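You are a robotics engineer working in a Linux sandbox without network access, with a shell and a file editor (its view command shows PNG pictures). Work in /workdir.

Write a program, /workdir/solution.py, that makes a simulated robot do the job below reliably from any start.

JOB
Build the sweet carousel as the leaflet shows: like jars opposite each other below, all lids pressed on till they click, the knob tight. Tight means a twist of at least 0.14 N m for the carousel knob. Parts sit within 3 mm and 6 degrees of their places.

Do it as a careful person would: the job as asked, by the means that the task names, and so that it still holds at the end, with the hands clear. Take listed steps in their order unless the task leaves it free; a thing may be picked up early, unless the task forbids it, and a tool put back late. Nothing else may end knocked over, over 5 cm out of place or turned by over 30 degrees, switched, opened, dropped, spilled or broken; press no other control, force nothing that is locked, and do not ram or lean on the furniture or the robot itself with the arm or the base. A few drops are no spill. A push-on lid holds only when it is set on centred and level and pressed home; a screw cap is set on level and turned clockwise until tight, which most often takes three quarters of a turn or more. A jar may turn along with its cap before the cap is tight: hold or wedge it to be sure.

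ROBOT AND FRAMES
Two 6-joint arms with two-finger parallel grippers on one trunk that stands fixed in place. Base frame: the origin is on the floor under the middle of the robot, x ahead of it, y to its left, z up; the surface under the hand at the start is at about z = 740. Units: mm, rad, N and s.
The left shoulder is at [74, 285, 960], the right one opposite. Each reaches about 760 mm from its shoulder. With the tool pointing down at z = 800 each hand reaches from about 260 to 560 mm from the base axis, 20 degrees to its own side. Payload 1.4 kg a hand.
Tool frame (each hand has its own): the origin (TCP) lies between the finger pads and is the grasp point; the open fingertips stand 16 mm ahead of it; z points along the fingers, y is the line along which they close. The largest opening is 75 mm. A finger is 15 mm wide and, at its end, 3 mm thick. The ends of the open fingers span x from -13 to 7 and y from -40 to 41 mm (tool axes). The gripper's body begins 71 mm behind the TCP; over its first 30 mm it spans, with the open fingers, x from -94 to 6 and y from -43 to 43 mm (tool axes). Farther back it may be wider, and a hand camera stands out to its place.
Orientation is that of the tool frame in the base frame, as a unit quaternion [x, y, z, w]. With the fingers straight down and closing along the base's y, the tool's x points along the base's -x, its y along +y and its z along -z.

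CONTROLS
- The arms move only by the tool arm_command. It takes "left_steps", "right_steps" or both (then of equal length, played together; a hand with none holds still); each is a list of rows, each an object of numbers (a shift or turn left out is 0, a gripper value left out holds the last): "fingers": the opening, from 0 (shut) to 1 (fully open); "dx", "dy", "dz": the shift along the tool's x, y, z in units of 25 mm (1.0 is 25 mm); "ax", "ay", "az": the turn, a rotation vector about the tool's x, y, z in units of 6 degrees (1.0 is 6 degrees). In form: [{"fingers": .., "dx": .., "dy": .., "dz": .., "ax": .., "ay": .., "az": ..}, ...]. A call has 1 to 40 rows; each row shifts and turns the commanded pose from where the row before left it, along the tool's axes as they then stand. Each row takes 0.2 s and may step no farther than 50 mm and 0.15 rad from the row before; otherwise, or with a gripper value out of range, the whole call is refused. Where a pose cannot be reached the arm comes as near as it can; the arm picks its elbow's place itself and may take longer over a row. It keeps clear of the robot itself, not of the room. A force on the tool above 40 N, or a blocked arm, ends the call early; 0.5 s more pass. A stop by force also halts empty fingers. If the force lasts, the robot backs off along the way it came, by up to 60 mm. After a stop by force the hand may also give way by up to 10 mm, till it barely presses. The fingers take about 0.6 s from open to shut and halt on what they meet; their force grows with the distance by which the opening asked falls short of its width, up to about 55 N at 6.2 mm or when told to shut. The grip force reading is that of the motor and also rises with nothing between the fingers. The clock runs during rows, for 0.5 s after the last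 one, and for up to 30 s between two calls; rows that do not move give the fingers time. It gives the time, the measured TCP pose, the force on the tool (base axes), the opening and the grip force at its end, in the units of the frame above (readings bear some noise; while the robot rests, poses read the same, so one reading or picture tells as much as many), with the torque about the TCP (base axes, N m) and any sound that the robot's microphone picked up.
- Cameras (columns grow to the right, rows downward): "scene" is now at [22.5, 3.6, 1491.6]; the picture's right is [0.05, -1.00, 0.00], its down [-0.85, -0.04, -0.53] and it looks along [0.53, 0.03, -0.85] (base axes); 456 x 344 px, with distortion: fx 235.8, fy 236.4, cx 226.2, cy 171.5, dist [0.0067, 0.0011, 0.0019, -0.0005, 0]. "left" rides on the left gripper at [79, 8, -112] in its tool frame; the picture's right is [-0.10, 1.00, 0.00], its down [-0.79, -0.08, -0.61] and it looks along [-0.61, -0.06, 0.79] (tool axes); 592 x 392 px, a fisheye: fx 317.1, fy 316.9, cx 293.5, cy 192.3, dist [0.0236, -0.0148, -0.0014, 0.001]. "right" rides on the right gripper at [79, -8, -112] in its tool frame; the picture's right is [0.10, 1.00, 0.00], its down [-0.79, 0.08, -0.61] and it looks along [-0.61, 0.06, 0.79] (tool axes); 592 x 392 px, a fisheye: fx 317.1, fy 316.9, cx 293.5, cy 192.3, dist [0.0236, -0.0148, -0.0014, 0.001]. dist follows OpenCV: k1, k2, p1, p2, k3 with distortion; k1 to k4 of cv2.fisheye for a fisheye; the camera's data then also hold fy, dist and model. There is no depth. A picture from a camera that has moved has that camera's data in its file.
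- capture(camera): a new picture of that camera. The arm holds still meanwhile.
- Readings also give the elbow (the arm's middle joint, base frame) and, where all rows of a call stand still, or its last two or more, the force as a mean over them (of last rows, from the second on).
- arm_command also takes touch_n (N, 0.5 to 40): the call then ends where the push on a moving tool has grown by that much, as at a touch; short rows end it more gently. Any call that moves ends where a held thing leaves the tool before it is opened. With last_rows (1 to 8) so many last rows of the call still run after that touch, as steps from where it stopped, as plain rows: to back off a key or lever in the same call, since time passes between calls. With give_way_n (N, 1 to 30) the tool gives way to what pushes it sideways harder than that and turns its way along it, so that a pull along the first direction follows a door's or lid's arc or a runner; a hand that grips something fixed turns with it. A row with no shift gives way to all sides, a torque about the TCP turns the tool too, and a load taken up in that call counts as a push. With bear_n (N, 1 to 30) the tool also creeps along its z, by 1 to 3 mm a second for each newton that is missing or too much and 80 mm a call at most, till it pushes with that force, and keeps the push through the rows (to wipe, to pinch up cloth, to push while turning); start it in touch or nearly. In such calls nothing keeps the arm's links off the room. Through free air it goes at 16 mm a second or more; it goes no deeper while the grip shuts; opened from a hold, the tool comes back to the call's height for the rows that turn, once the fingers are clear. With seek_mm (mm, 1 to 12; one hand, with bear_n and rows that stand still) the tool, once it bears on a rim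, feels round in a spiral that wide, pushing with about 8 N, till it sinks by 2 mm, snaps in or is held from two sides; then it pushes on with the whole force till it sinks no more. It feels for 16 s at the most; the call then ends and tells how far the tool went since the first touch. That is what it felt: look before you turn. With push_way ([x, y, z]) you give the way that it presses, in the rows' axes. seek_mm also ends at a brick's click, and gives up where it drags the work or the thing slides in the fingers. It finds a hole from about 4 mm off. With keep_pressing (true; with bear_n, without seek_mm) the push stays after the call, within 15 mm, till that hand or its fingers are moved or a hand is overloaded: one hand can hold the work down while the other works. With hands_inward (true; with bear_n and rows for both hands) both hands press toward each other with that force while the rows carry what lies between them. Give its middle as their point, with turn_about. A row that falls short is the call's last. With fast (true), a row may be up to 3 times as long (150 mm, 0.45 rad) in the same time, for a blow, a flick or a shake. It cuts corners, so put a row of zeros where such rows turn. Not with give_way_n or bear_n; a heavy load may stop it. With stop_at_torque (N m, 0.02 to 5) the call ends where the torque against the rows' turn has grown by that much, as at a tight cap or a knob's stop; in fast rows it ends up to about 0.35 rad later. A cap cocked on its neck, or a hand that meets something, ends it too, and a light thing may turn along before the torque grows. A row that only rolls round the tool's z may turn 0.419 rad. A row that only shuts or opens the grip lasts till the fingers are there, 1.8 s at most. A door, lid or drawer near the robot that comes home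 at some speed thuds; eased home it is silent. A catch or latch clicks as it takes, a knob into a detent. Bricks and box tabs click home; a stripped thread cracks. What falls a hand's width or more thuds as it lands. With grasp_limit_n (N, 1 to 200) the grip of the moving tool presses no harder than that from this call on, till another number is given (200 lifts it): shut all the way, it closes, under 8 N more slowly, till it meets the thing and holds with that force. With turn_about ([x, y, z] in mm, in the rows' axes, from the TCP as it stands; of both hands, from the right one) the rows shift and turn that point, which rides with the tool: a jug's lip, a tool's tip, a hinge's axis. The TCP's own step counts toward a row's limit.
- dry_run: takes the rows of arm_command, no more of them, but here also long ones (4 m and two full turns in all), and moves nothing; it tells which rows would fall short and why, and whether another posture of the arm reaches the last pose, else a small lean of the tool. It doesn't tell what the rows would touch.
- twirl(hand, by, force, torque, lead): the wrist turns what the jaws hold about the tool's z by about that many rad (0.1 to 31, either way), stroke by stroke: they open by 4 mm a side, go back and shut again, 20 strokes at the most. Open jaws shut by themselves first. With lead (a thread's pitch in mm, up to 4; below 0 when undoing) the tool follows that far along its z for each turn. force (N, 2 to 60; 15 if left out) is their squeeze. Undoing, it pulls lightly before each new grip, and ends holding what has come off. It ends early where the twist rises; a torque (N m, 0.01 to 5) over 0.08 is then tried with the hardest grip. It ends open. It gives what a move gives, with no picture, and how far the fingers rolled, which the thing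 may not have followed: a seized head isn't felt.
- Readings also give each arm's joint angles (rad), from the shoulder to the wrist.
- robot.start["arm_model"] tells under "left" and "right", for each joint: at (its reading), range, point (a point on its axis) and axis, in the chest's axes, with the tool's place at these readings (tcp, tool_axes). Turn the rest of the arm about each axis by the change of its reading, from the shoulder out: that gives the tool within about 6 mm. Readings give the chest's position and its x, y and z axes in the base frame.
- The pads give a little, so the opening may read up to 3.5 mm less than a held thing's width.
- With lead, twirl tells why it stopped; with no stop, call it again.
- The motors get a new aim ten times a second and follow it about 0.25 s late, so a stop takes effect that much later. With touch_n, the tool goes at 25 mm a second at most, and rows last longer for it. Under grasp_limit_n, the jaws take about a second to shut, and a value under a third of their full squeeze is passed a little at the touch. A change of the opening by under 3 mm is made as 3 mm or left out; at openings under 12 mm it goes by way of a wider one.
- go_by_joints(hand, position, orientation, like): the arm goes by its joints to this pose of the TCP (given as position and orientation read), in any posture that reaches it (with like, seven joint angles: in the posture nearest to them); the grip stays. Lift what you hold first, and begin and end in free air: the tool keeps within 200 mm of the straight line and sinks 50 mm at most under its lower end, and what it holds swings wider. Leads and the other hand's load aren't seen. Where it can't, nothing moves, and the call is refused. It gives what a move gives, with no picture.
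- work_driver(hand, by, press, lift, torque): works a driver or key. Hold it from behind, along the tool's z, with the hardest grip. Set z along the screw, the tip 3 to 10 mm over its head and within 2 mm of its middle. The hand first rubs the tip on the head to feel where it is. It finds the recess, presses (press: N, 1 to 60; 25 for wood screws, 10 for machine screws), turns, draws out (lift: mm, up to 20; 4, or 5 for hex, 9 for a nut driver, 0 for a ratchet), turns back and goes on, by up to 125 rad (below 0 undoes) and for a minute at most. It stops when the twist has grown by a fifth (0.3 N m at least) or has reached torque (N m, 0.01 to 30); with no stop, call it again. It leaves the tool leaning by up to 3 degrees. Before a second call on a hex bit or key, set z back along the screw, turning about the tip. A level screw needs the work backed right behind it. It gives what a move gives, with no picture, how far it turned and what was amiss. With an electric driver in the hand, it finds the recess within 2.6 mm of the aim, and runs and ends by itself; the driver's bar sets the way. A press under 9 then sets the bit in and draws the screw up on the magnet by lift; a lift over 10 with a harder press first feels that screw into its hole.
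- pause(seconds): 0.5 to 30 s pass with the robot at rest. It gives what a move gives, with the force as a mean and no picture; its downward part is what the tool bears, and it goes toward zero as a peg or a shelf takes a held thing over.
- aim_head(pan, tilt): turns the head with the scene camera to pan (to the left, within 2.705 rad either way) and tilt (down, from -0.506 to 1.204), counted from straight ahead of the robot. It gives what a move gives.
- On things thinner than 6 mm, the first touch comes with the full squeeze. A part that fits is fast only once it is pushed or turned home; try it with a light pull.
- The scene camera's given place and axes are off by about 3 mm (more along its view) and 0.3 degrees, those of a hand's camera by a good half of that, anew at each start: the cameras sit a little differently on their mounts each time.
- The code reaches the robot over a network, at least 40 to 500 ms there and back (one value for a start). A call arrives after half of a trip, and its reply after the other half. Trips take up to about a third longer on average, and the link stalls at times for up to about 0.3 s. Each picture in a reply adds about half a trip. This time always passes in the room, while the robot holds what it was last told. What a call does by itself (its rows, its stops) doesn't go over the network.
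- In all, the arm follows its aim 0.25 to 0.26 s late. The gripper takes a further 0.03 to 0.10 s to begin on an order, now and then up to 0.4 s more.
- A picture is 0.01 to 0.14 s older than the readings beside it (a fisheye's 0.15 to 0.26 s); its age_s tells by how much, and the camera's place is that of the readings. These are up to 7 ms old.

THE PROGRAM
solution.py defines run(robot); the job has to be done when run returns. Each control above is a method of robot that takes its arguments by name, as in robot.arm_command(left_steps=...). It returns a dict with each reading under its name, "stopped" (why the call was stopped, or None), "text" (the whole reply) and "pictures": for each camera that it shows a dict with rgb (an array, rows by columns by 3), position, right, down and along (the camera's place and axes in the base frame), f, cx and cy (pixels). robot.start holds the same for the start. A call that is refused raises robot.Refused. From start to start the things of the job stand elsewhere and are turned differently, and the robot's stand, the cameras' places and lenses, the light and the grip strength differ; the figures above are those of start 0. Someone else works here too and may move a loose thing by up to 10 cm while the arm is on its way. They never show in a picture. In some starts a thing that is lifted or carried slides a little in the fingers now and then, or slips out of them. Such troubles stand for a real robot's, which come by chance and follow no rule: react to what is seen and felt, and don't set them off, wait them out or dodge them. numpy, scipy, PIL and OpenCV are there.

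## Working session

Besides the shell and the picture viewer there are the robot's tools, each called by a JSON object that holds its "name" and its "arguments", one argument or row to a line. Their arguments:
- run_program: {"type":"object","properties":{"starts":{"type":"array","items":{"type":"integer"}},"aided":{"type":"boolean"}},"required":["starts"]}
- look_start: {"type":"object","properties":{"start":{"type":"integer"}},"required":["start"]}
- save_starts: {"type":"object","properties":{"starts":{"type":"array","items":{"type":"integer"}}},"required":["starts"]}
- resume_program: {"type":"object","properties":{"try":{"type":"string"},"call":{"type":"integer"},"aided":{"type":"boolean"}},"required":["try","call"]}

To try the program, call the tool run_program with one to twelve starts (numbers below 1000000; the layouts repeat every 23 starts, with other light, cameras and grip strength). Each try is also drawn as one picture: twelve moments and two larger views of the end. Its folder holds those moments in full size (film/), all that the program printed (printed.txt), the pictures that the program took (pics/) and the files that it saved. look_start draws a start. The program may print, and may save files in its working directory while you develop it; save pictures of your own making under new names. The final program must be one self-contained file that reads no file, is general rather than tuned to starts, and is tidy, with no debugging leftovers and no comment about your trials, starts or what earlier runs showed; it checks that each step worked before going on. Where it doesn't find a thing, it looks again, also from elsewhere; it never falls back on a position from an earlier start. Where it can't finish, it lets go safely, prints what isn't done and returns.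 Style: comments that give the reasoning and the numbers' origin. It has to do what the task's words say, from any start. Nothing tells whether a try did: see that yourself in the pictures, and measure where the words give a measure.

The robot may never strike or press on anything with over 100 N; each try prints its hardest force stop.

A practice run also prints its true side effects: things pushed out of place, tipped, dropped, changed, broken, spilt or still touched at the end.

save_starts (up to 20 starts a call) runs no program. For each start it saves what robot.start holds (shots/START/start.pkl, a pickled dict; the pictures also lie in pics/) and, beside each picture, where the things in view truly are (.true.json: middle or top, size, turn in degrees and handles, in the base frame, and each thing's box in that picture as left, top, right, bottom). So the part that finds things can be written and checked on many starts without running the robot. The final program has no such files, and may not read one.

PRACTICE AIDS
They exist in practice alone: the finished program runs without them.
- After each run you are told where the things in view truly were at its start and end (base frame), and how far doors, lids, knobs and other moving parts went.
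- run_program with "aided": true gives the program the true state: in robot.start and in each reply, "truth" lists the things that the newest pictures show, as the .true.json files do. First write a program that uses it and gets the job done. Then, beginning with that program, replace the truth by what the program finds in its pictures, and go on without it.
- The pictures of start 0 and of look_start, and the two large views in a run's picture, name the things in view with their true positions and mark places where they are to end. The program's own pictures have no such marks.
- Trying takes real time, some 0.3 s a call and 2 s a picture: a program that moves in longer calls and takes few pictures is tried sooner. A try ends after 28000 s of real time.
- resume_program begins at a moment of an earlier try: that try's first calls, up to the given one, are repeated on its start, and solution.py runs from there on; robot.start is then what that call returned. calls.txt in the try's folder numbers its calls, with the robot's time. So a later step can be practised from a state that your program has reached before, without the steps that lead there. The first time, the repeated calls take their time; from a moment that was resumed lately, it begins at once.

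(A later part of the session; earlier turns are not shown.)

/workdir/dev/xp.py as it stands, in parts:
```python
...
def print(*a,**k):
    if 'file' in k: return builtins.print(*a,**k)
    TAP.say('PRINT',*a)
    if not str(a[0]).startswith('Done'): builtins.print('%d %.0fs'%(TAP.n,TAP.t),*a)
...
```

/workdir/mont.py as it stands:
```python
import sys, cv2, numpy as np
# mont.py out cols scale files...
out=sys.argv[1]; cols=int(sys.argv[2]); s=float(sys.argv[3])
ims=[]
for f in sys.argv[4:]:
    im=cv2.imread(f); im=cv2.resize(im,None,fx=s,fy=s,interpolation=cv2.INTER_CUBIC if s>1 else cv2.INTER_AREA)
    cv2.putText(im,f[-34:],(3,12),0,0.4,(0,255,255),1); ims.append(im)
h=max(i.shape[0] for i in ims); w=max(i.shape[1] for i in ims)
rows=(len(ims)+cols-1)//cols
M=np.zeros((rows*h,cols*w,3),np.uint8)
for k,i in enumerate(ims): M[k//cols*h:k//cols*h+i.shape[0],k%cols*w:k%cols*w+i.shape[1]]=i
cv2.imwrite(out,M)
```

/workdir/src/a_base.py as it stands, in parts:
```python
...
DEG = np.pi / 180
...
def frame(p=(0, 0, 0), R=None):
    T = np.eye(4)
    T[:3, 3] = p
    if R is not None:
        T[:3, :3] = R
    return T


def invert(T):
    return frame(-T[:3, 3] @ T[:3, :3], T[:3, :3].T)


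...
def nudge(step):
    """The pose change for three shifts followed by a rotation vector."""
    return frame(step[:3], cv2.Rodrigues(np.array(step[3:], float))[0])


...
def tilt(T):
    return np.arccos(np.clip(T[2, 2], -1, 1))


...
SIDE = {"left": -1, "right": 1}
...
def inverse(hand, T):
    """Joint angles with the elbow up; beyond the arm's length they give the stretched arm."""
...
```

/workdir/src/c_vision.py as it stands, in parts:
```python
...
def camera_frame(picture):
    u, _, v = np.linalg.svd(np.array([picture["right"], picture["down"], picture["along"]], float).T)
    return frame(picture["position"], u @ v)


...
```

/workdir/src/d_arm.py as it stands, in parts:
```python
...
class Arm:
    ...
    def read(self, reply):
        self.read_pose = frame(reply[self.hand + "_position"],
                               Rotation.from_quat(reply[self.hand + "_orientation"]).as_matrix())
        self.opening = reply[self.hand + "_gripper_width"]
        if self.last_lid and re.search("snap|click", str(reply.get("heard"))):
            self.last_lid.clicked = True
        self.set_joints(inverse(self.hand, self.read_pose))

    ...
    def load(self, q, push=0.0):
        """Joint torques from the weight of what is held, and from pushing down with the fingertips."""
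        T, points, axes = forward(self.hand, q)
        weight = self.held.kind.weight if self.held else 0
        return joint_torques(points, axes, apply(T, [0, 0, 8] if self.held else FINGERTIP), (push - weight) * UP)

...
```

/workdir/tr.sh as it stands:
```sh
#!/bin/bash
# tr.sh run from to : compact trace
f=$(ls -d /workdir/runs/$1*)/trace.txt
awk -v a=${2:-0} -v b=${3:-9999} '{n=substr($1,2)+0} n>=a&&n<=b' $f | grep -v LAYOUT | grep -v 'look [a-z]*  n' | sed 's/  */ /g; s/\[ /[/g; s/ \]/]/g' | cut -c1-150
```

{"name": "run_program", "arguments": {
  "starts": [14,20,3,16,17,18,19,21,22],
  "aided": true
}}

```text
start 14: the program ran to its end; ended at 1500 s after 639 calls; force stops 0; side effects: none; picture: runs/038_start14/film.png
truly, at the start (base frame, mm): carousel foot middle [493.0, -15.0, 850.0], turned -91.0 degrees; nylon washer middle [436.0, -307.0, 744.0], turned -108.0 degrees; large carousel tier middle [515.0, 402.0, 755.0], turned 6.0 degrees; lemon drop jar middle [616.0, -121.0, 774.0], turned -87.0 degrees; grape drop jar middle [615.0, -223.0, 774.0], turned -108.0 degrees; lemon drop jar middle [606.0, -429.0, 774.0], turned 2.0 degrees; grape drop jar middle [550.0, -339.0, 774.0], turned -102.0 degrees; small carousel tier middle [404.0, 170.0, 770.0], turned -94.0 degrees; mint drop jar middle [495.0, -175.0, 768.0], turned -98.0 degrees; mint drop jar middle [510.0, -256.0, 768.0], turned 34.0 degrees; mint drop jar middle [376.0, -472.0, 768.0], turned 32.0 degrees; spindle sleeve middle [614.0, 67.0, 777.0], turned 34.0 degrees; large jar lid middle [354.0, -4.0, 747.0], turned -40.0 degrees; large jar lid middle [381.0, -191.0, 747.0], turned -109.0 degrees; large jar lid middle [502.0, -463.0, 747.0], turned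 47.0 degrees; large jar lid middle [300.0, -178.0, 747.0], turned 44.0 degrees
truly, at the end (base frame, mm): carousel foot middle [493.0, -15.0, 850.0], turned -91.0 degrees; large carousel tier middle [493.0, -15.0, 798.0], turned -7.0 degrees; lemon drop jar middle [543.0, 25.0, 821.0], turned 126.0 degrees; grape drop jar middle [533.0, -65.0, 820.0], turned -14.0 degrees; lemon drop jar middle [444.0, -56.0, 820.0], turned 21.0 degrees; grape drop jar middle [455.0, 34.0, 820.0], turned -95.0 degrees; small carousel tier middle [493.0, -15.0, 918.0], turned 24.0 degrees; mint drop jar middle [453.0, -49.0, 919.0], turned 14.0 degrees; mint drop jar middle [486.0, 37.0, 919.0], turned 8.0 degrees; mint drop jar middle [544.0, -33.0, 919.0], turned -75.0 degrees; spindle sleeve middle [493.0, -14.0, 850.0], turned 32.0 degrees; large jar lid middle [455.0, 34.0, 853.0], turned -143.0 degrees; large jar lid middle [542.0, 25.0, 854.0], turned -60.0 degrees; large jar lid middle [444.0, -56.0, 853.0], turned 19.0 degrees; small jar lid middle [544.0, -33.0, 947.0], turned -38.0 degrees; small jar lid middle [486.0, 37.0, 947.0], turned 116.0 degrees
37 112s Trying again, as the hand stopped short of the knob.
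49 134s Trying again, as the hand stopped short of the knob.
60 162s Once more, as the washer doesn't show in the hand.
370 802s Trying again, as the hand stopped short of the knob.
377 820s Trying again, as the hand stopped short of the knob.
386 839s Trying again, as the hand stopped short of the knob.
398 864s Trying again, as the hand stopped short of the knob.
639 1500s end

start 20: the program ran to its end; ended at 1734 s after 690 calls; force stops 0; side effects: none; picture: runs/038_start20/film.png
truly, at the start (base frame, mm): carousel foot middle [524.0, 93.0, 850.0], turned -92.0 degrees; nylon washer middle [399.0, 57.0, 744.0], turned 48.0 degrees; large carousel tier middle [555.0, 431.0, 755.0], turned -95.0 degrees; lemon drop jar middle [622.0, -36.0, 774.0], turned -107.0 degrees; grape drop jar middle [641.0, -137.0, 774.0], turned -92.0 degrees; lemon drop jar middle [612.0, -218.0, 774.0], turned -77.0 degrees; grape drop jar middle [470.0, -42.0, 774.0], turned 42.0 degrees; small carousel tier middle [425.0, 268.0, 770.0], turned -90.0 degrees; mint drop jar middle [382.0, 125.0, 768.0], turned -153.0 degrees; mint drop jar middle [562.0, -311.0, 768.0], turned 102.0 degrees; mint drop jar middle [445.0, -326.0, 768.0], turned -168.0 degrees; spindle sleeve middle [603.0, 207.0, 777.0], turned -148.0 degrees; large jar lid middle [450.0, -204.0, 747.0], turned -139.0 degrees; large jar lid middle [365.0, -106.0, 747.0], turned -65.0 degrees; large jar lid middle [535.0, -176.0, 747.0], turned -13.0 degrees; large jar lid middle [516.0, -387.0, 747.0], turned -103.0 degrees
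truly, at the end (base frame, mm): carousel foot middle [524.0, 92.0, 850.0], turned -92.0 degrees; large carousel tier middle [524.0, 92.0, 798.0], turned -86.0 degrees; lemon drop jar middle [477.0, 134.0, 820.0], turned 156.0 degrees; grape drop jar middle [484.0, 44.0, 820.0], turned -20.0 degrees; lemon drop jar middle [574.0, 51.0, 820.0], turned 79.0 degrees; grape drop jar middle [566.0, 140.0, 820.0], turned -99.0 degrees; small carousel tier middle [524.0, 93.0, 918.0], turned -113.0 degrees; mint drop jar middle [532.0, 144.0, 919.0], turned 174.0 degrees; mint drop jar middle [565.0, 60.0, 919.0], turned -122.0 degrees; mint drop jar middle [476.0, 72.0, 919.0], turned -128.0 degrees; spindle sleeve middle [524.0, 92.0, 850.0], turned -146.0 degrees; large jar lid middle [477.0, 134.0, 853.0], turned -162.0 degrees; large jar lid middle [574.0, 51.0, 853.0], turned 148.0 degrees; large jar lid middle [566.0, 140.0, 853.0], turned -125.0 degrees; large jar lid middle [484.0, 44.0, 853.0], turned -41.0 degrees; small jar lid middle [744.0, 117.0, 747.0], turned -166.0 degrees
26 83s Trying again, as the fingers closed to 0 mm on the blue lid.
566 1405s Trying again, as the left arm doesn't get where it is sent.
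626 1564s Trying again, as the left arm doesn't get where it is sent.
647 1621s Trying again, as the left arm doesn't get where it is sent.
655 1636s Trying again, as the hand stopped short of the blue lid.
664 1658s Trying again, as the fingers closed to 0 mm on the blue lid.
668 1670s Trying again, as the left arm doesn't get where it is sent.
689 1725s GIVING UP the left arm doesn't get where it is sent
690 1734s end

start 3: the program ran to its end; ended at 1310 s after 560 calls; force stops 0; side effects: none; picture: runs/038_start3/film.png
truly, at the start (base frame, mm): carousel foot middle [510.0, 93.0, 850.0], turned -88.0 degrees; nylon washer middle [306.0, 11.0, 744.0], turned -45.0 degrees; large carousel tier middle [418.0, 506.0, 755.0], turned 83.0 degrees; lemon drop jar middle [503.0, -133.0, 774.0], turned 49.0 degrees; grape drop jar middle [595.0, -141.0, 774.0], turned -25.0 degrees; lemon drop jar middle [598.0, -240.0, 774.0], turned -69.0 degrees; grape drop jar middle [486.0, -358.0, 774.0], turned -95.0 degrees; small carousel tier middle [400.0, 280.0, 770.0], turned -84.0 degrees; mint drop jar middle [539.0, -48.0, 768.0], turned -94.0 degrees; mint drop jar middle [410.0, -219.0, 768.0], turned -158.0 degrees; mint drop jar middle [501.0, -255.0, 768.0], turned -138.0 degrees; spindle sleeve middle [676.0, 73.0, 777.0], turned -28.0 degrees; large jar lid middle [377.0, 126.0, 747.0], turned 54.0 degrees; large jar lid middle [404.0, -136.0, 747.0], turned 153.0 degrees; large jar lid middle [360.0, -302.0, 747.0], turned -67.0 degrees; large jar lid middle [309.0, -140.0, 747.0], turned 62.0 degrees
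truly, at the end (base frame, mm): carousel foot middle [510.0, 92.0, 850.0], turned -88.0 degrees; large carousel tier middle [511.0, 92.0, 798.0], turned 170.0 degrees; lemon drop jar middle [459.0, 57.0, 820.0], turned 176.0 degrees; grape drop jar middle [547.0, 41.0, 820.0], turned 49.0 degrees; lemon drop jar middle [562.0, 129.0, 821.0], turned 121.0 degrees; grape drop jar middle [475.0, 146.0, 820.0], turned -166.0 degrees; small carousel tier middle [510.0, 93.0, 918.0], turned 31.0 degrees; mint drop jar middle [497.0, 143.0, 919.0], turned -179.0 degrees; mint drop jar middle [474.0, 55.0, 919.0], turned -12.0 degrees; mint drop jar middle [562.0, 81.0, 919.0], turned 90.0 degrees; spindle sleeve middle [510.0, 93.0, 850.0], turned -13.0 degrees; large jar lid middle [562.0, 129.0, 854.0], turned 32.0 degrees; large jar lid middle [475.0, 146.0, 853.0], turned -135.0 degrees; large jar lid middle [459.0, 57.0, 853.0], turned 53.0 degrees; small jar lid middle [562.0, 81.0, 947.0], turned 97.0 degrees; small jar lid middle [474.0, 55.0, 946.0], turned 112.0 degrees
560 1310s end

start 16: the program ran to its end; ended at 1446 s after 628 calls; force stops 0; side effects: none; picture: runs/038_start16/film.png
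truly, at the start (base frame, mm): carousel foot middle [522.0, 182.0, 850.0], turned -90.0 degrees; nylon washer middle [376.0, 509.0, 744.0], turned 20.0 degrees; large carousel tier middle [522.0, 530.0, 755.0], turned -95.0 degrees; lemon drop jar middle [522.0, 366.0, 774.0], turned 18.0 degrees; grape drop jar middle [613.0, -80.0, 774.0], turned 168.0 degrees; lemon drop jar middle [326.0, -154.0, 774.0], turned -90.0 degrees; grape drop jar middle [596.0, -180.0, 774.0], turned -77.0 degrees; small carousel tier middle [353.0, 369.0, 770.0], turned -91.0 degrees; mint drop jar middle [316.0, 101.0, 768.0], turned -122.0 degrees; mint drop jar middle [696.0, 175.0, 768.0], turned 17.0 degrees; mint drop jar middle [517.0, -271.0, 768.0], turned 41.0 degrees; spindle sleeve middle [313.0, 191.0, 777.0], turned 46.0 degrees; large jar lid middle [530.0, 17.0, 747.0], turned 178.0 degrees; large jar lid middle [414.0, -278.0, 747.0], turned -7.0 degrees; large jar lid middle [418.0, -12.0, 747.0], turned 155.0 degrees; large jar lid middle [450.0, -123.0, 747.0], turned -49.0 degrees
truly, at the end (base frame, mm): large carousel tier middle [523.0, 181.0, 798.0], turned -147.0 degrees; lemon drop jar middle [461.0, 195.0, 820.0], turned 21.0 degrees; grape drop jar middle [537.0, 243.0, 821.0], turned -160.0 degrees; grape drop jar middle [508.0, 120.0, 820.0], turned 18.0 degrees; small carousel tier middle [523.0, 182.0, 918.0], turned -145.0 degrees; mint drop jar middle [470.0, 193.0, 919.0], turned -37.0 degrees; mint drop jar middle [557.0, 222.0, 920.0], turned -102.0 degrees; mint drop jar middle [542.0, 133.0, 919.0], turned -155.0 degrees; large jar lid middle [537.0, 243.0, 854.0], turned -80.0 degrees; large jar lid middle [461.0, 195.0, 853.0], turned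 111.0 degrees; large jar lid middle [508.0, 120.0, 853.0], turned 99.0 degrees; small jar lid middle [470.0, 193.0, 946.0], turned 46.0 degrees; small jar lid middle [557.0, 222.0, 947.0], turned -141.0 degrees; small jar lid middle [542.0, 133.0, 946.0], turned -158.0 degrees; carousel knob middle [522.0, 182.0, 965.0], turned -110.0 degrees
363 781s Once more, as the knob doesn't show in the hand.
628 1446s end

start 17: the program ran to its end; ended at 1729 s after 643 calls; force stops 0; side effects: none; picture: runs/038_start17/film.png
truly, at the start (base frame, mm): carousel foot middle [536.0, 136.0, 850.0], turned -100.0 degrees; nylon washer middle [375.0, 76.0, 744.0], turned -91.0 degrees; large carousel tier middle [419.0, 526.0, 755.0], turned 0.0 degrees; lemon drop jar middle [369.0, -14.0, 774.0], turned 65.0 degrees; grape drop jar middle [607.0, -42.0, 774.0], turned 11.0 degrees; lemon drop jar middle [578.0, -133.0, 774.0], turned 146.0 degrees; grape drop jar middle [606.0, -215.0, 774.0], turned -93.0 degrees; small carousel tier middle [383.0, 328.0, 770.0], turned -90.0 degrees; mint drop jar middle [515.0, -13.0, 768.0], turned -97.0 degrees; mint drop jar middle [463.0, -144.0, 768.0], turned -119.0 degrees; mint drop jar middle [584.0, -338.0, 768.0], turned 106.0 degrees; spindle sleeve middle [604.0, 323.0, 777.0], turned -162.0 degrees; large jar lid middle [536.0, 341.0, 747.0], turned 99.0 degrees; large jar lid middle [444.0, 2.0, 747.0], turned 86.0 degrees; large jar lid middle [429.0, -252.0, 747.0], turned 40.0 degrees; large jar lid middle [412.0, 134.0, 747.0], turned 1.0 degrees
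truly, at the end (base frame, mm): large carousel tier middle [537.0, 136.0, 798.0], turned -153.0 degrees; lemon drop jar middle [557.0, 196.0, 820.0], turned 19.0 degrees; grape drop jar middle [477.0, 156.0, 820.0], turned 22.0 degrees; lemon drop jar middle [517.0, 76.0, 820.0], turned -134.0 degrees; small carousel tier middle [537.0, 136.0, 918.0], turned -27.0 degrees; mint drop jar middle [571.0, 176.0, 919.0], turned 145.0 degrees; mint drop jar middle [486.0, 148.0, 919.0], turned -19.0 degrees; mint drop jar middle [555.0, 87.0, 919.0], turned -66.0 degrees; large jar lid middle [517.0, 76.0, 853.0], turned -169.0 degrees; large jar lid middle [477.0, 156.0, 853.0], turned -168.0 degrees; small jar lid middle [486.0, 148.0, 946.0], turned 68.0 degrees; small jar lid middle [555.0, 87.0, 946.0], turned -56.0 degrees; small jar lid middle [571.0, 176.0, 947.0], turned 41.0 degrees; carousel knob middle [537.0, 136.0, 965.0], turned -170.0 degrees
53 191s Starting although it can't find the sleeve.
158 437s Trying again, as the right arm was stopped: stopped in row 7 (right hand): the held thing left the tool; the commanded pose is now the measured one.
643 1729s end

start 18: the program ran to its end; ended at 1408 s after 592 calls; force stops 0; side effects: none; picture: runs/038_start18/film.png
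truly, at the start (base frame, mm): carousel foot middle [565.0, -8.0, 850.0], turned -84.0 degrees; nylon washer middle [423.0, -4.0, 744.0], turned 145.0 degrees; large carousel tier middle [562.0, 342.0, 755.0], turned -83.0 degrees; lemon drop jar middle [539.0, -145.0, 774.0], turned -125.0 degrees; grape drop jar middle [548.0, -324.0, 774.0], turned 70.0 degrees; lemon drop jar middle [652.0, -337.0, 774.0], turned -70.0 degrees; grape drop jar middle [600.0, -502.0, 774.0], turned -51.0 degrees; small carousel tier middle [425.0, 168.0, 770.0], turned -90.0 degrees; mint drop jar middle [521.0, -230.0, 768.0], turned 8.0 degrees; mint drop jar middle [368.0, -150.0, 768.0], turned 82.0 degrees; mint drop jar middle [478.0, -466.0, 768.0], turned -132.0 degrees; spindle sleeve middle [610.0, 120.0, 777.0], turned -99.0 degrees; large jar lid middle [391.0, -80.0, 747.0], turned -1.0 degrees; large jar lid middle [667.0, -240.0, 747.0], turned -20.0 degrees; large jar lid middle [346.0, -227.0, 747.0], turned 169.0 degrees; large jar lid middle [419.0, -362.0, 747.0], turned -94.0 degrees
truly, at the end (base frame, mm): carousel foot middle [565.0, -8.0, 850.0], turned -84.0 degrees; large carousel tier middle [565.0, -8.0, 798.0], turned 170.0 degrees; lemon drop jar middle [618.0, 28.0, 821.0], turned 100.0 degrees; grape drop jar middle [530.0, 44.0, 820.0], turned 66.0 degrees; lemon drop jar middle [514.0, -45.0, 820.0], turned -83.0 degrees; grape drop jar middle [601.0, -61.0, 820.0], turned 105.0 degrees; small carousel tier middle [565.0, -8.0, 918.0], turned -101.0 degrees; mint drop jar middle [522.0, -38.0, 919.0], turned 99.0 degrees; mint drop jar middle [562.0, 44.0, 920.0], turned 159.0 degrees; mint drop jar middle [613.0, -31.0, 919.0], turned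 101.0 degrees; spindle sleeve middle [565.0, -8.0, 850.0], turned -126.0 degrees; large jar lid middle [514.0, -45.0, 853.0], turned 42.0 degrees; large jar lid middle [618.0, 28.0, 854.0], turned 103.0 degrees; large jar lid middle [530.0, 44.0, 854.0], turned 127.0 degrees; small jar lid middle [562.0, 44.0, 947.0], turned -105.0 degrees; small jar lid middle [522.0, -39.0, 946.0], turned 108.0 degrees
592 1408s end

start 19: the program ran to its end; ended at 1554 s after 608 calls; force stops 0; side effects: none; picture: runs/038_start19/film.png
truly, at the start (base frame, mm): carousel foot middle [521.0, 181.0, 850.0], turned -83.0 degrees; nylon washer middle [593.0, 386.0, 744.0], turned -177.0 degrees; large carousel tier middle [479.0, 572.0, 755.0], turned -91.0 degrees; lemon drop jar middle [609.0, 51.0, 774.0], turned -85.0 degrees; grape drop jar middle [603.0, -67.0, 774.0], turned -98.0 degrees; lemon drop jar middle [620.0, -159.0, 774.0], turned 23.0 degrees; grape drop jar middle [605.0, -292.0, 774.0], turned -22.0 degrees; small carousel tier middle [375.0, 368.0, 770.0], turned -90.0 degrees; mint drop jar middle [462.0, 46.0, 768.0], turned -134.0 degrees; mint drop jar middle [316.0, -123.0, 768.0], turned 19.0 degrees; mint drop jar middle [516.0, -99.0, 768.0], turned 30.0 degrees; spindle sleeve middle [636.0, 190.0, 777.0], turned 113.0 degrees; large jar lid middle [308.0, -232.0, 747.0], turned 36.0 degrees; large jar lid middle [381.0, 26.0, 747.0], turned 138.0 degrees; large jar lid middle [417.0, -269.0, 747.0], turned 165.0 degrees; large jar lid middle [423.0, -192.0, 747.0], turned -165.0 degrees
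truly, at the end (base frame, mm): large carousel tier middle [521.0, 181.0, 798.0], turned -142.0 degrees; lemon drop jar middle [529.0, 243.0, 820.0], turned -91.0 degrees; lemon drop jar middle [513.0, 118.0, 820.0], turned 112.0 degrees; grape drop jar middle [458.0, 189.0, 820.0], turned 53.0 degrees; small carousel tier middle [521.0, 181.0, 918.0], turned -36.0 degrees; mint drop jar middle [563.0, 213.0, 919.0], turned 15.0 degrees; mint drop jar middle [472.0, 201.0, 919.0], turned -57.0 degrees; mint drop jar middle [530.0, 130.0, 919.0], turned 133.0 degrees; large jar lid middle [528.0, 243.0, 853.0], turned -90.0 degrees; large jar lid middle [458.0, 189.0, 853.0], turned -139.0 degrees; large jar lid middle [513.0, 118.0, 853.0], turned -35.0 degrees; small jar lid middle [530.0, 130.0, 947.0], turned -115.0 degrees; small jar lid middle [472.0, 201.0, 946.0], turned -141.0 degrees; small jar lid middle [563.0, 213.0, 947.0], turned -38.0 degrees; carousel knob middle [520.0, 181.0, 965.0], turned -78.0 degrees
608 1554s end

start 21: the program ran to its end; ended at 1381 s after 600 calls; force stops 0; side effects: none; picture: runs/038_start21/film.png
truly, at the start (base frame, mm): carousel foot middle [507.0, 82.0, 850.0], turned -94.0 degrees; nylon washer middle [474.0, 229.0, 744.0], turned -171.0 degrees; large carousel tier middle [488.0, 362.0, 755.0], turned -90.0 degrees; lemon drop jar middle [554.0, -92.0, 774.0], turned -99.0 degrees; grape drop jar middle [285.0, -389.0, 774.0], turned -163.0 degrees; lemon drop jar middle [453.0, -172.0, 774.0], turned -81.0 degrees; grape drop jar middle [526.0, -377.0, 774.0], turned 149.0 degrees; small carousel tier middle [317.0, 176.0, 770.0], turned -95.0 degrees; mint drop jar middle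 [473.0, -37.0, 768.0], turned -93.0 degrees; mint drop jar middle [550.0, -199.0, 768.0], turned 141.0 degrees; mint drop jar middle [240.0, -87.0, 768.0], turned -144.0 degrees; spindle sleeve middle [266.0, 343.0, 777.0], turned 85.0 degrees; large jar lid middle [438.0, -314.0, 747.0], turned -75.0 degrees; large jar lid middle [242.0, 10.0, 747.0], turned 71.0 degrees; large jar lid middle [363.0, -203.0, 747.0], turned 21.0 degrees; large jar lid middle [334.0, -291.0, 747.0], turned 6.0 degrees
truly, at the end (base frame, mm): carousel foot middle [508.0, 82.0, 850.0], turned -94.0 degrees; large carousel tier middle [508.0, 82.0, 798.0], turned -179.0 degrees; lemon drop jar middle [554.0, 39.0, 820.0], turned 19.0 degrees; grape drop jar middle [551.0, 127.0, 821.0], turned 159.0 degrees; lemon drop jar middle [463.0, 126.0, 820.0], turned -55.0 degrees; grape drop jar middle [463.0, 36.0, 820.0], turned -127.0 degrees; small carousel tier middle [508.0, 82.0, 918.0], turned 31.0 degrees; mint drop jar middle [495.0, 133.0, 919.0], turned -173.0 degrees; mint drop jar middle [560.0, 70.0, 919.0], turned -11.0 degrees; mint drop jar middle [472.0, 44.0, 919.0], turned 13.0 degrees; spindle sleeve middle [508.0, 82.0, 850.0], turned -34.0 degrees; large jar lid middle [551.0, 127.0, 854.0], turned -173.0 degrees; large jar lid middle [463.0, 126.0, 853.0], turned -4.0 degrees; large jar lid middle [463.0, 36.0, 853.0], turned 25.0 degrees; small jar lid middle [472.0, 44.0, 946.0], turned -114.0 degrees; small jar lid middle [560.0, 70.0, 947.0], turned -133.0 degrees
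29 76s Trying again, as the hand stopped short of the washer.
600 1381s end

start 22: the program ran to its end; ended at 1694 s after 612 calls; force stops 0; side effects: none; picture: runs/038_start22/film.png
truly, at the start (base frame, mm): carousel foot middle [463.0, 184.0, 850.0], turned -89.0 degrees; nylon washer middle [336.0, 187.0, 744.0], turned 2.0 degrees; large carousel tier middle [393.0, 620.0, 755.0], turned 89.0 degrees; lemon drop jar middle [510.0, 48.0, 774.0], turned -95.0 degrees; grape drop jar middle [542.0, -183.0, 774.0], turned 160.0 degrees; lemon drop jar middle [547.0, -87.0, 774.0], turned 4.0 degrees; grape drop jar middle [423.0, 61.0, 774.0], turned -91.0 degrees; small carousel tier middle [402.0, 379.0, 770.0], turned -104.0 degrees; mint drop jar middle [445.0, -34.0, 768.0], turned 6.0 degrees; mint drop jar middle [598.0, -304.0, 768.0], turned -89.0 degrees; mint drop jar middle [286.0, -25.0, 768.0], turned 94.0 degrees; spindle sleeve middle [350.0, 237.0, 777.0], turned -124.0 degrees; large jar lid middle [256.0, 223.0, 747.0], turned -88.0 degrees; large jar lid middle [366.0, -34.0, 747.0], turned -108.0 degrees; large jar lid middle [425.0, -140.0, 747.0], turned 32.0 degrees; large jar lid middle [306.0, -263.0, 747.0], turned -147.0 degrees
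truly, at the end (base frame, mm): large carousel tier middle [463.0, 184.0, 798.0], turned 108.0 degrees; lemon drop jar middle [492.0, 241.0, 820.0], turned 76.0 degrees; lemon drop jar middle [434.0, 128.0, 820.0], turned -20.0 degrees; grape drop jar middle [406.0, 214.0, 820.0], turned 141.0 degrees; small carousel tier middle [463.0, 183.0, 918.0], turned 93.0 degrees; mint drop jar middle [497.0, 224.0, 919.0], turned -106.0 degrees; mint drop jar middle [412.0, 194.0, 919.0], turned -76.0 degrees; mint drop jar middle [481.0, 134.0, 920.0], turned -93.0 degrees; large jar lid middle [434.0, 128.0, 853.0], turned 14.0 degrees; large jar lid middle [406.0, 214.0, 853.0], turned 72.0 degrees; small jar lid middle [497.0, 224.0, 946.0], turned 136.0 degrees; small jar lid middle [481.0, 134.0, 947.0], turned -86.0 degrees; small jar lid middle [412.0, 194.0, 946.0], turned -98.0 degrees; carousel knob middle [462.0, 184.0, 965.0], turned 112.0 degrees
19 78s Trying again, as the fingers closed to 0 mm on the washer.
27 132s Trying again, as the left arm was stopped: stopped in row 2 (left hand): the held thing left the tool; the commanded pose is now the measured one.
40 191s Trying again, as the fingers closed to 18 mm on the washer.
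612 1694s end
```

```bash
cd /workdir && cat > dev/q.py <<'E'
# q.py run a b : per call the read pose, q3, the commanded step since the last call against the step made
import pickle,glob,sys
exec(''.join(open(f).read() for f in sorted(glob.glob('/workdir/src/*.py'))))
np.set_printoptions(suppress=True,precision=1,linewidth=200)
L=pickle.load(open(glob.glob(f'/workdir/runs/{sys.argv[1]}')[0]+'/log.pkl','rb'))
a,b=int(sys.argv[2]),int(sys.argv[3])
P=lambda r,h:frame(r[h+'_position'],Rotation.from_quat(r[h+'_orientation']).as_matrix())
last={h:P(L[0][2],h) for h in SIDE}
for i,(n,k,r) in enumerate(L):
    if n=='arm_command':
        h='left' if 'left_steps' in k else 'right'; aim=last[h]
        for row in k[h+'_steps']: aim=aim@nudge(np.r_[[row.get(c,0)*25 for c in('dx','dy','dz')],[row.get(c,0)*6*DEG for c in('ax','ay','az')]])
        T=P(r,h)
        if a<=i<=b: print(i,h[0],len(k[h+'_steps']),T[:3,3],'lean %.1f'%(180-tilt(T)/DEG),'cmd-got',aim[:3,3]-T[:3,3],'q3 %.2f'%inverse(h,T)[2],r[h+'_joint angles'][3],'F',np.array(r[h+'_force']),'w',r[h+'_gripper_width'],'OOR' if 'out of reach' in r['text'] else '')
        last[h]=T
    elif a<=i<=b: print(i,n,*k.values())
E
./tr.sh 038_start14 14 50 | grep -v "look" | cut -c1-110; python dev/q.py 038_start14 26 37;  ./tr.sh 038_start20 12 40 | cut -c1-110;  python dev/q.py 038_start20 16 26; python dev/q.py 038_start20 563 566
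```

```text
[15 47s] lose wl3[598 -365 740]
[19 59s] lose ss0[99 -571 740]
[29 83s] CHECKPOINT 0
[29 83s] hand_on kk0[728 -13 740] right 60 right 38
[29 83s] bring right kk0[728 -13 740] 60 seat[473 -383 740]
[29 83s] reach right kk0[728 -13 740] 60 16
[37 112s] PRINT Trying again, as the hand stopped short of the knob.
[37 112s] hand_on kk0[728 -13 740] right 60 right 38
[37 112s] bring right kk0[728 -13 740] 60 seat[473 -383 740]
[37 112s] reach right kk0[728 -13 740] 60 16
[49 134s] PRINT Trying again, as the hand stopped short of the knob.
[49 134s] bring right ww0[440 -306 740] 50 seat[496 -13 775]
[49 134s] reach right ww0[440 -306 740] 50 13
26 l 30 [400.5  21.2 928. ] lean 23.6 cmd-got [-0.6 -2.4 -2.1] q3 1.49 1.492 F [-1.9  2.5 -0.6] w 74.9 
27 capture left
28 l 12 [510.1 101.4 882.9] lean 24.0 cmd-got [ 1.3  2.9 -3.1] q3 1.31 1.309 F [-3.3  1.2 -0.5] w 74.9 
29 capture left
30 l 29 [ 160.2  510.7 1005.4] lean 1.8 cmd-got [-2.8 -2.2  1.7] q3 1.68 1.677 F [ 0.2  0.7 -0.6] w 74.9 
31 r 35 [577.6 -58.1 850.6] lean 59.3 cmd-got [-1.7  4.2  0.7] q3 1.77 1.766 F [-3.9 -2.4  1.5] w 49.0 
32 capture right
33 r 26 [720.2 -18.  809.7] lean 59.8 cmd-got [-0.7 -4.7 -7.1] q3 0.43 0.443 F [-2.4 -0.7  0.4] w 49.0 
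34 capture right
35 r 6 [722.3 -15.2 789.2] lean 60.8 cmd-got [-2.  -3.5 -6.8] q3 0.42 0.431 F [-4.2 -0.7  1.3] w 49.0 
36 r 2 [722.3 -15.2 789.2] lean 60.8 cmd-got [0. 0. 0.] q3 0.42 0.431 F [-3.4 -1.   1.2] w 49.0 
37 r 6 [677.8 -25.4 826.8] lean 60.3 cmd-got [ 1.3  7.5 25.4] q3 1.08 1.084 F [ 4.1  1.6 -0.4] w 49.0 
[12 43s] look right ss0:0.0/0 n 13
[12 43s] CHECKPOINT 0
[12 43s] hand_on bl0[746 112 740] left 53 left 38
[12 43s] bring left bl0[746 112 740] 53 seat[447 -122 740]
[12 43s] reach left bl0[746 112 740] 53 -15
[16 64s] look left ss0:0.5/4 n 4
[26 83s] PRINT Trying again, as the fingers closed to 0 mm on the blue lid.
[26 83s] hand_on bl0[746 112 740] left 50 left 38
[26 83s] bring left bl0[746 112 740] 50 seat[447 -122 740]
[26 83s] reach left bl0[746 112 740] 50 -15
[28 86s] look left ss0:0.6/1 n 4
[31 92s] look left bl0:0.0/0 n 0
[31 92s] lose bl0[749 114 740]
[31 92s] bring right ww0[402 53 740] 50 seat[527 89 775]
[31 92s] reach right ww0[402 53 740] 50 53
[36 117s] look right kk0:0.5/1 n 8
16 capture left
17 l 10 [732.8 112.4 797.9] lean 56.6 cmd-got [3.8 3.2 8.9] q3 0.71 0.717 F [-8.8  1.6  1.5] w 59.9 
18 capture left
19 l 4 [739.9 110.8 787.6] lean 58.6 cmd-got [-1.9  0.9 -6.3] q3 0.68 0.686 F [-5.6  2.1  1.2] w 59.9 
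20 l 4 [734.4 113.3 798.1] lean 56.9 cmd-got [ 1.5 -2.7 16.8] q3 0.70 0.696 F [ 9.8 -2.9 -1.5] w 59.9 
21 l 4 [737.2 109.9 788. ] lean 58.2 cmd-got [ -2.5   1.5 -17.9] q3 0.70 0.702 F [-5.   1.2  0.8] w 59.9 
22 l 4 [737.8 111.8 811.1] lean 58.0 cmd-got [ 4. -2. 21.] q3 0.69 0.691 F [-3.4  1.1 -0.9] w 59.9 
23 l 6 [737.8 112.  785.1] lean 58.4 cmd-got [ -5.9   1.9 -22.6] q3 0.71 0.71 F [-8.1  1.9  1. ] w 59.9 
24 l 2 [740.8 110.  787.7] lean 59.3 cmd-got [-3.   2.  -2.6] q3 0.70 0.696 F [-5.5  1.6  0.6] w 0.0 
25 l 2 [738.4 111.1 783.5] lean 58.6 cmd-got [ 2.4 -1.1  4.2] q3 0.70 0.703 F [-4.4  1.5  1.2] w 59.9 
26 l 6 [697.4 121.8 832.5] lean 59.1 cmd-got [ 0.3 -1.3 11.7] q3 1.19 1.189 F [ 5.1 -0.7 -0.2] w 59.9 
563 l 8 [601.3 268.7 867.1] lean 59.3 cmd-got [-1.9  1.6  4.6] q3 1.67 1.677 F [ 4.6  0.1 -0.5] w 60.2 
564 capture left
565 l 12 [737.2 123.2 819.7] lean 61.6 cmd-got [ -6.4  -2.5 -26. ] q3 0.51 0.518 F [-9.6  1.9  2.2] w 60.2 
566 l 5 [727.  122.1 796.2] lean 58.5 cmd-got [ 5.3  0.6 11.9] q3 0.49 0.496 F [-9.2  2.3  0.9] w 60.2 
```

```bash
cd /workdir && ls runs/038_start20/o0[1-3]*.jpg | tr '\n' ' '; python mont.py v/a.png 3 0.5 runs/038_start20/o016.jpg runs/038_start20/o018.jpg runs/038_start20/o031.jpg; python dev/q.py 038_start20 27 31;  ./tr.sh 038_start20 555 690 | grep -v "inspect\|fitted\| in \|push" | cut -c1-100 | head -50
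```

```text
runs/038_start20/o010.jpg runs/038_start20/o012.jpg runs/038_start20/o016.jpg runs/038_start20/o018.jpg runs/038_start20/o028.jpg runs/038_start20/o031.jpg runs/038_start20/o034.jpg runs/038_start20/o036.jpg 27 l 7 [619.2 142.4 860.2] lean 54.0 cmd-got [1.7 0.2 1.8] q3 1.61 1.607 F [ 3.9  0.1 -0.2] w 59.9 
28 capture left
29 l 9 [746.1 110.  827.5] lean 57.1 cmd-got [ -6.5   2.4 -27.5] q3 0.36 0.363 F [-6.2  1.2  1.9] w 59.9 
30 l 5 [739.9 112.2 804.2] lean 54.9 cmd-got [-2.2  0.9 -4.6] q3 0.40 0.415 F [-3.5  0.8  2.2] w 59.9 
31 capture left
[560 1389s] look left wl2:0.6/0 n 9
[562 1395s] look left ff0:0.5/3 wl0:0.5/0 wl2:0.5/0 gj0:0.0/0 gj1:0.6/5 mj2:0.0/0 n 13
[562 1395s] bring left bl0[748 111 740] 64 seat[536 141 941]
[562 1395s] reach left bl0[748 111 740] 64 -46
[564 1399s] look left ff0:0.0/0 n 13
[566 1405s] PRINT Trying again, as the left arm doesn't get where it is sent.
[566 1405s] bring left bl0[748 111 740] 60 seat[536 141 941]
[566 1405s] reach left bl0[748 111 740] 60 -46
[568 1409s] look left lt0:0.0/0 st0:0.0/0 ff0:0.0/1 bl0:0.0/0 bl2:0.0/5 wl1:0.0/0 wl2:0.0/0 wl3:0.0/
[568 1409s] lose bl0[748 111 740]
[571 1413s] look left ff0:0.5/0 wl0:0.6/0 wl3:0.6/0 gj0:0.0/0 mj2:0.0/0 n 12
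[583 1450s] look left ff0:0.0/0 wl3:0.6/0 gj0:0.0/0 n 13
[583 1450s] bring left bl0[747 112 740] 68 seat[536 141 941]
[583 1450s] reach left bl0[747 112 740] 68 -46
[587 1459s] look left bl0:0.0/0 n 0
[587 1459s] lose bl0[747 112 740]
[590 1464s] look left ff0:0.0/0 wl1:0.6/0 wl2:0.5/0 wl3:0.5/0 gj0:0.0/0 n 12
[602 1502s] look left ff0:0.5/2 wl1:0.6/0 wl2:0.6/0 wl3:0.6/0 gj0:0.0/0 n 14
[602 1502s] bring left bl0[748 111 740] 64 seat[536 141 941]
[602 1502s] reach left bl0[748 111 740] 64 -46
[604 1506s] look left ff0:0.5/0 bl2:0.6/0 n 14
[607 1512s] look left bl0:0.0/7 n 0
[607 1512s] lose bl0[748 111 740]
[610 1516s] look left st0:0.5/0 ff0:0.0/1 bl2:0.0/0 wl0:0.0/0 wl1:0.0/0 wl2:0.0/0 wl3:0.0/0 gj0:0.0/
[620 1548s] look left wl1:0.5/0 n 9
[622 1554s] look left ff0:0.5/0 wl0:0.6/0 wl3:0.6/0 gj0:0.0/0 n 14
[622 1554s] bring left bl0[748 112 740] 60 seat[536 141 941]
[622 1554s] reach left bl0[748 112 740] 60 -46
[624 1558s] look left ff0:0.0/0 n 12
[626 1564s] PRINT Trying again, as the left arm doesn't get where it is sent.
[626 1564s] bring left bl0[748 112 740] 68 seat[536 141 941]
[626 1564s] reach left bl0[748 112 740] 68 -46
[628 1568s] look left lt0:0.0/0 st0:0.0/0 ff0:0.0/0 bl0:0.0/11 bl2:0.0/0 wl0:0.0/0 wl2:0.0/0 gj1:0.0
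[628 1568s] lose bl0[748 112 740]
[631 1572s] look left ff0:0.5/0 wl0:0.5/0 wl3:0.6/0 gj0:0.0/0 mj2:0.0/0 n 12
[643 1609s] look left ff0:0.0/0 wl2:0.5/0 wl3:0.5/0 gj0:0.0/0 n 13
[643 1609s] bring left bl0[747 113 740] 72 seat[536 141 941]
[643 1609s] reach left bl0[747 113 740] 72 -46
[647 1621s] PRINT Trying again, as the left arm doesn't get where it is sent.
[647 1621s] bring left bl0[747 113 740] 64 seat[536 141 941]
[647 1621s] reach left bl0[747 113 740] 64 -46
[649 1625s] look left lt0:0.0/21 ff0:0.0/1 bl0:0.7/11*6 bl2:0.0/2 wl2:0.5/0 wl3:0.0/0 gj0:0.0/0 gj1:
[652 1630s] look left bl0:0.9/1*9 n 1
[655 1636s] PRINT Trying again, as the hand stopped short of the blue lid.
[655 1636s] bring left bl0[751 112 740] 60 seat[536 141 941]
[655 1636s] reach left bl0[751 112 740] 60 -37
[664 1658s] PRINT Trying again, as the fingers closed to 0 mm on the blue lid.
[664 1658s] bring left bl0[749 112 740] 68 seat[536 141 941]
[664 1658s] reach left bl0[749 112 740] 68 -46
[666 1663s] look left wl2:0.5/0 n 13
```

View /workdir/v/a.png

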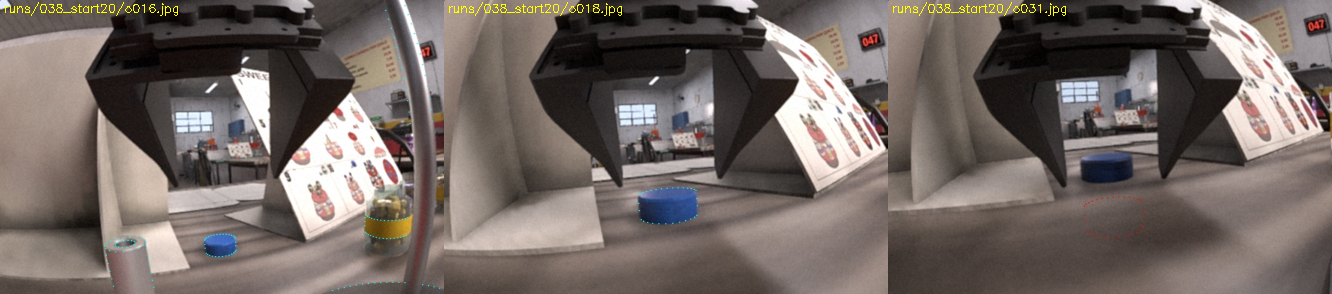

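```bash
cd /workdir && cat > /tmp/c.py <<'E'
import pickle,glob,sys
exec(''.join(open(f).read() for f in sorted(glob.glob('/workdir/src/*.py'))))
np.set_printoptions(suppress=True,precision=3,linewidth=200)
L=pickle.load(open('/workdir/runs/038_start20/log.pkl','rb')); h='left'
P=lambda r,h:frame(r[h+'_position'],Rotation.from_quat(r[h+'_orientation']).as_matrix())
M=invert(P(L[0][2],h))@camera_frame(L[0][2]['pictures'][h])
for i in (16,18,28,31,587,607,652):
    T=camera_frame(L[i][2]['pictures'][h])@invert(M); r=L[i-1][2]
    print(i,T[:3,3].round(1),P(r,h)[:3,3],'%.1f %.1f'%(180-tilt(T)/DEG,180-tilt(P(r,h))/DEG),np.array(r[h+'_joint angles']),L[i][2]['pictures'][h].get('age_s'))
print(L[29][2]['text'][:300]); print(L[30][2]['text'][:300])
E
python /tmp/c.py; cat dev/replay.py | head -30
```

```text
16 [609.7 140.8 868.1] [609.1 141.1 868.2] 57.1 57.1 [ 0.278  0.651  0.     1.721 -0.229  1.56   0.01 ] 0.207
18 [735.2 111.7 802.3] [732.8 112.4 797.9] 57.2 56.6 [0.271 1.325 0.    0.717 0.112 1.566 0.   ] 0.216
28 [619.7 142.1 860.1] [619.2 142.4 860.2] 53.8 54.0 [ 0.272  0.71   0.     1.607 -0.117  1.564  0.003] 0.211
31 [736.3 113.2 795.5] [739.9 112.2 804.2] 53.6 54.9 [0.267 1.449 0.    0.415 0.318 1.559 0.   ] 0.208
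587 [731.4 122.8 812.8] [730.  123.4 811.7] 60.3 60.2 [ 0.157  1.368  0.     0.597  0.22   1.038 -0.4  ] 0.206
607 [728.9 122.9 800.2] [732.5 122.7 808.6] 58.6 59.8 [ 0.157  1.433  0.     0.468  0.297  1.033 -0.405] 0.201
652 [731.1 125.9 814. ] [730.2 126.2 814.1] 61.1 61.1 [ 0.152  1.342  0.     0.648  0.178  1.03  -0.401] 0.214
time: 90.2
left_position: [746.1, 110.0, 827.5]
left_orientation: [0.119, 0.87, -0.069, 0.473]
left_force: [-6.2, 1.2, 1.9]
left_moment: [-0.01, -0.05, -0.01]
left_gripper_width: 59.9
left_gripper_force: 0.1
left_joint angles: [0.269, 1.442, 0.0, 0.363, 0.34, 1.562, 0.002]
left_elbow: [332.1, 224.9,
time: 92.0
left_position: [739.9, 112.2, 804.2]
left_orientation: [0.121, 0.879, -0.067, 0.456]
left_force: [-3.5, 0.8, 2.2]
left_moment: [0.08, 0.0, 0.06]
left_gripper_width: 59.9
left_gripper_force: 0.1
left_joint angles: [0.267, 1.449, 0.0, 0.415, 0.318, 1.559, 0.0]
left_elbow: [332.1, 226.1, 991
# usage: exec after setting RUN; gives Rep (a robot that feeds the logged replies) and the harness
import glob,os,pickle
os.makedirs('/tmp/rep',exist_ok=True); os.chdir('/tmp/rep')
exec(compile(''.join(open(f).read() for f in sorted(glob.glob('/workdir/src/*.py'))+['/workdir/dev/tap.py','/workdir/dev/xp.py']),'sol','exec'))
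class End(Exception): pass
class Rep:
    class Refused(Exception): pass
    def __init__(s,run,upto=10**9): s.L=pickle.load(open(glob.glob(f'/workdir/runs/{run}*/log.pkl')[0],'rb')); s.start=s.L[0][2]; s.i=0; s.upto=upto
    def __getattr__(s,name):
        def f(**k):
            s.i+=1
            if s.i>=len(s.L) or s.i>s.upto or s.L[s.i][0]!=name: raise End((s.i,name))
            return s.L[s.i][2]
        return f
```

```bash
cd /workdir && cat > dev/steady.py <<'E'
import pickle,glob,sys
exec(''.join(open(f).read() for f in sorted(glob.glob('/workdir/src/*.py'))))
np.set_printoptions(suppress=True,precision=2,linewidth=200)
P=lambda r,h:frame(r[h+'_position'],Rotation.from_quat(r[h+'_orientation']).as_matrix())
A=[]
for run in sorted(glob.glob(f'/workdir/runs/{sys.argv[1]}*')):
    L=pickle.load(open(run+'/log.pkl','rb')); M={h:invert(P(L[0][2],h))@camera_frame(L[0][2]['pictures'][h]) for h in SIDE}; last={h:P(L[0][2],h) for h in SIDE}; big=[]
    for i,(n,k,r) in enumerate(L):
        if n=='capture' and k['camera']!='scene':
            h=k['camera']; T=camera_frame(r['pictures'][h])@invert(M[h]); d=np.linalg.norm(T[:3,3]-last[h][:3,3]); A.append((inverse(h,T)[2],d))
            if d>2: big.append('%d:%.0f'%(i,d))
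        elif 'left_position' in r: last={h:P(r,h) for h in SIDE}
    print(run[14:],big)
A=np.array(A)
for a,b in ((0,.7),(.7,1),(1,1.3),(1.3,1.6),(1.6,2),(2,4)):
    d=A[(A[:,0]>a)&(A[:,0]<=b),1]
    if len(d): print(a,b,len(d),np.percentile(d,[50,75,90,99]))
E
python dev/steady.py 038; ./tr.sh 038_start22 12 50 | cut -c1-120; ./tr.sh 038_start21 20 32 | cut -c1-120;  python dev/q.py 038_start21 24 29
```

```text
038_start14 []
038_start16 []
038_start17 []
038_start18 []
038_start19 []
038_start20 ['18:5', '31:10', '547:3', '562:4', '571:5', '583:2', '602:4', '607:9', '610:4', '622:4', '631:5', '643:2', '673:4', '685:3']
038_start21 ['230:2', '232:2', '382:2', '472:2', '474:2']
038_start22 []
038_start3 []
0 0.7 38 [0.69 1.38 3.91 9.38]
0.7 1 88 [0.66 0.86 1.63 4.89]
1 1.3 206 [0.59 0.77 0.99 1.41]
1.3 1.6 266 [0.61 0.81 1.15 1.8 ]
1.6 2 369 [0.68 0.98 1.31 1.79]
2 4 350 [0.67 0.89 1.26 1.97]
[12 45s] CHECKPOINT 0
[12 45s] bring left ww0[340 189 740] 56 seat[467 185 775]
[12 45s] reach left ww0[340 189 740] 56 30
[15 69s] look left ff0:0.6/0 ww0:0.7/11 kk0:0.5/2 n 8
[19 78s] PRINT Trying again, as the fingers closed to 0 mm on the washer.
[19 78s] bring right ww0[340 189 740] 50 seat[467 185 775]
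[19 78s] reach right ww0[340 189 740] 50 60
[22 101s] look right ww0:0.9/3*15 n 11
[22 101s] bring left ww0[351 199 740] 60 seat[467 185 775]
[22 101s] reach left ww0[351 199 740] 60 22
[25 125s] look left wl1:0.5/1 lj1:0.5/0 kk0:0.0/0 n 9
[27 132s] TEXT stopped in row 2 (left hand): the held thing left the tool; the commanded pose is now the measured one
[27 132s] PRINT Trying again, as the left arm was stopped: stopped in row 2 (left hand): the held thing left the tool; t
[27 132s] bring right ww0[350 199 740] 56 seat[467 185 775]
[27 132s] reach right ww0[350 199 740] 56 60
[30 153s] look right ww0:1.0/3*13 n 11
[30 153s] bring left ww0[362 206 740] 56 seat[467 185 775]
[30 153s] reach left ww0[362 206 740] 56 -58
[34 179s] look left wl1:0.6/0 n 15
[36 182s] look left bl2:0.5/0 wl1:0.5/4 kk0:0.0/0 n 10
[40 191s] PRINT Trying again, as the fingers closed to 18 mm on the washer.
[40 191s] bring right ww0[362 206 740] 60 seat[467 185 775]
[40 191s] reach right ww0[362 206 740] 60 52
[44 217s] look right ww0:1.0/5*18 ss0:0.8/0*5 n 9
[44 217s] bring left ww0[375 193 740] 64 seat[467 186 775]
[44 217s] reach left ww0[375 193 740] 64 33
[49 242s] look left ff0:0.5/0 kk0:0.5/2 n 8
[21 64s] look right ff0:0.5/2 n 4
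[29 76s] PRINT Trying again, as the hand stopped short of the washer.
[29 76s] bring right ww0[479 228 740] 50 seat[512 82 775]
[29 76s] reach right ww0[479 228 740] 50 59
24 r 4 [469.2 232.3 769.7] lean 51.0 cmd-got [ -3.7  -4.8 -21.1] q3 0.85 0.846 F [-2.3 -3.4  1.6] w 54.0 
25 r 4 [469.5 231.9 791.2] lean 50.6 cmd-got [ 3.7  3.2 21.3] q3 0.83 0.829 F [ 0.2 -0.2 -2. ] w 54.0 
26 r 6 [467.4 232.1 768.5] lean 51.6 cmd-got [ -4.4  -6.1 -26.1] q3 0.89 0.888 F [0.5 0.3 0.7] w 54.0 
27 r 4 [467.6 230.1 790.5] lean 50.6 cmd-got [ 4.3  5.6 25.4] q3 0.86 0.86 F [ 1.   1.4 -1.2] w 54.0 
28 r 2 [467.6 230.2 790.7] lean 50.6 cmd-got [ 0.  -0.1 -0.2] q3 0.86 0.86 F [ 0.8  0.5 -1.3] w 54.0 
29 r 6 [447.2 191.4 836.9] lean 51.0 cmd-got [ 0.2 -3.8 -4. ] q3 1.25 1.255 F [ 2.5  3.7 -0.8] w 54.0 
```

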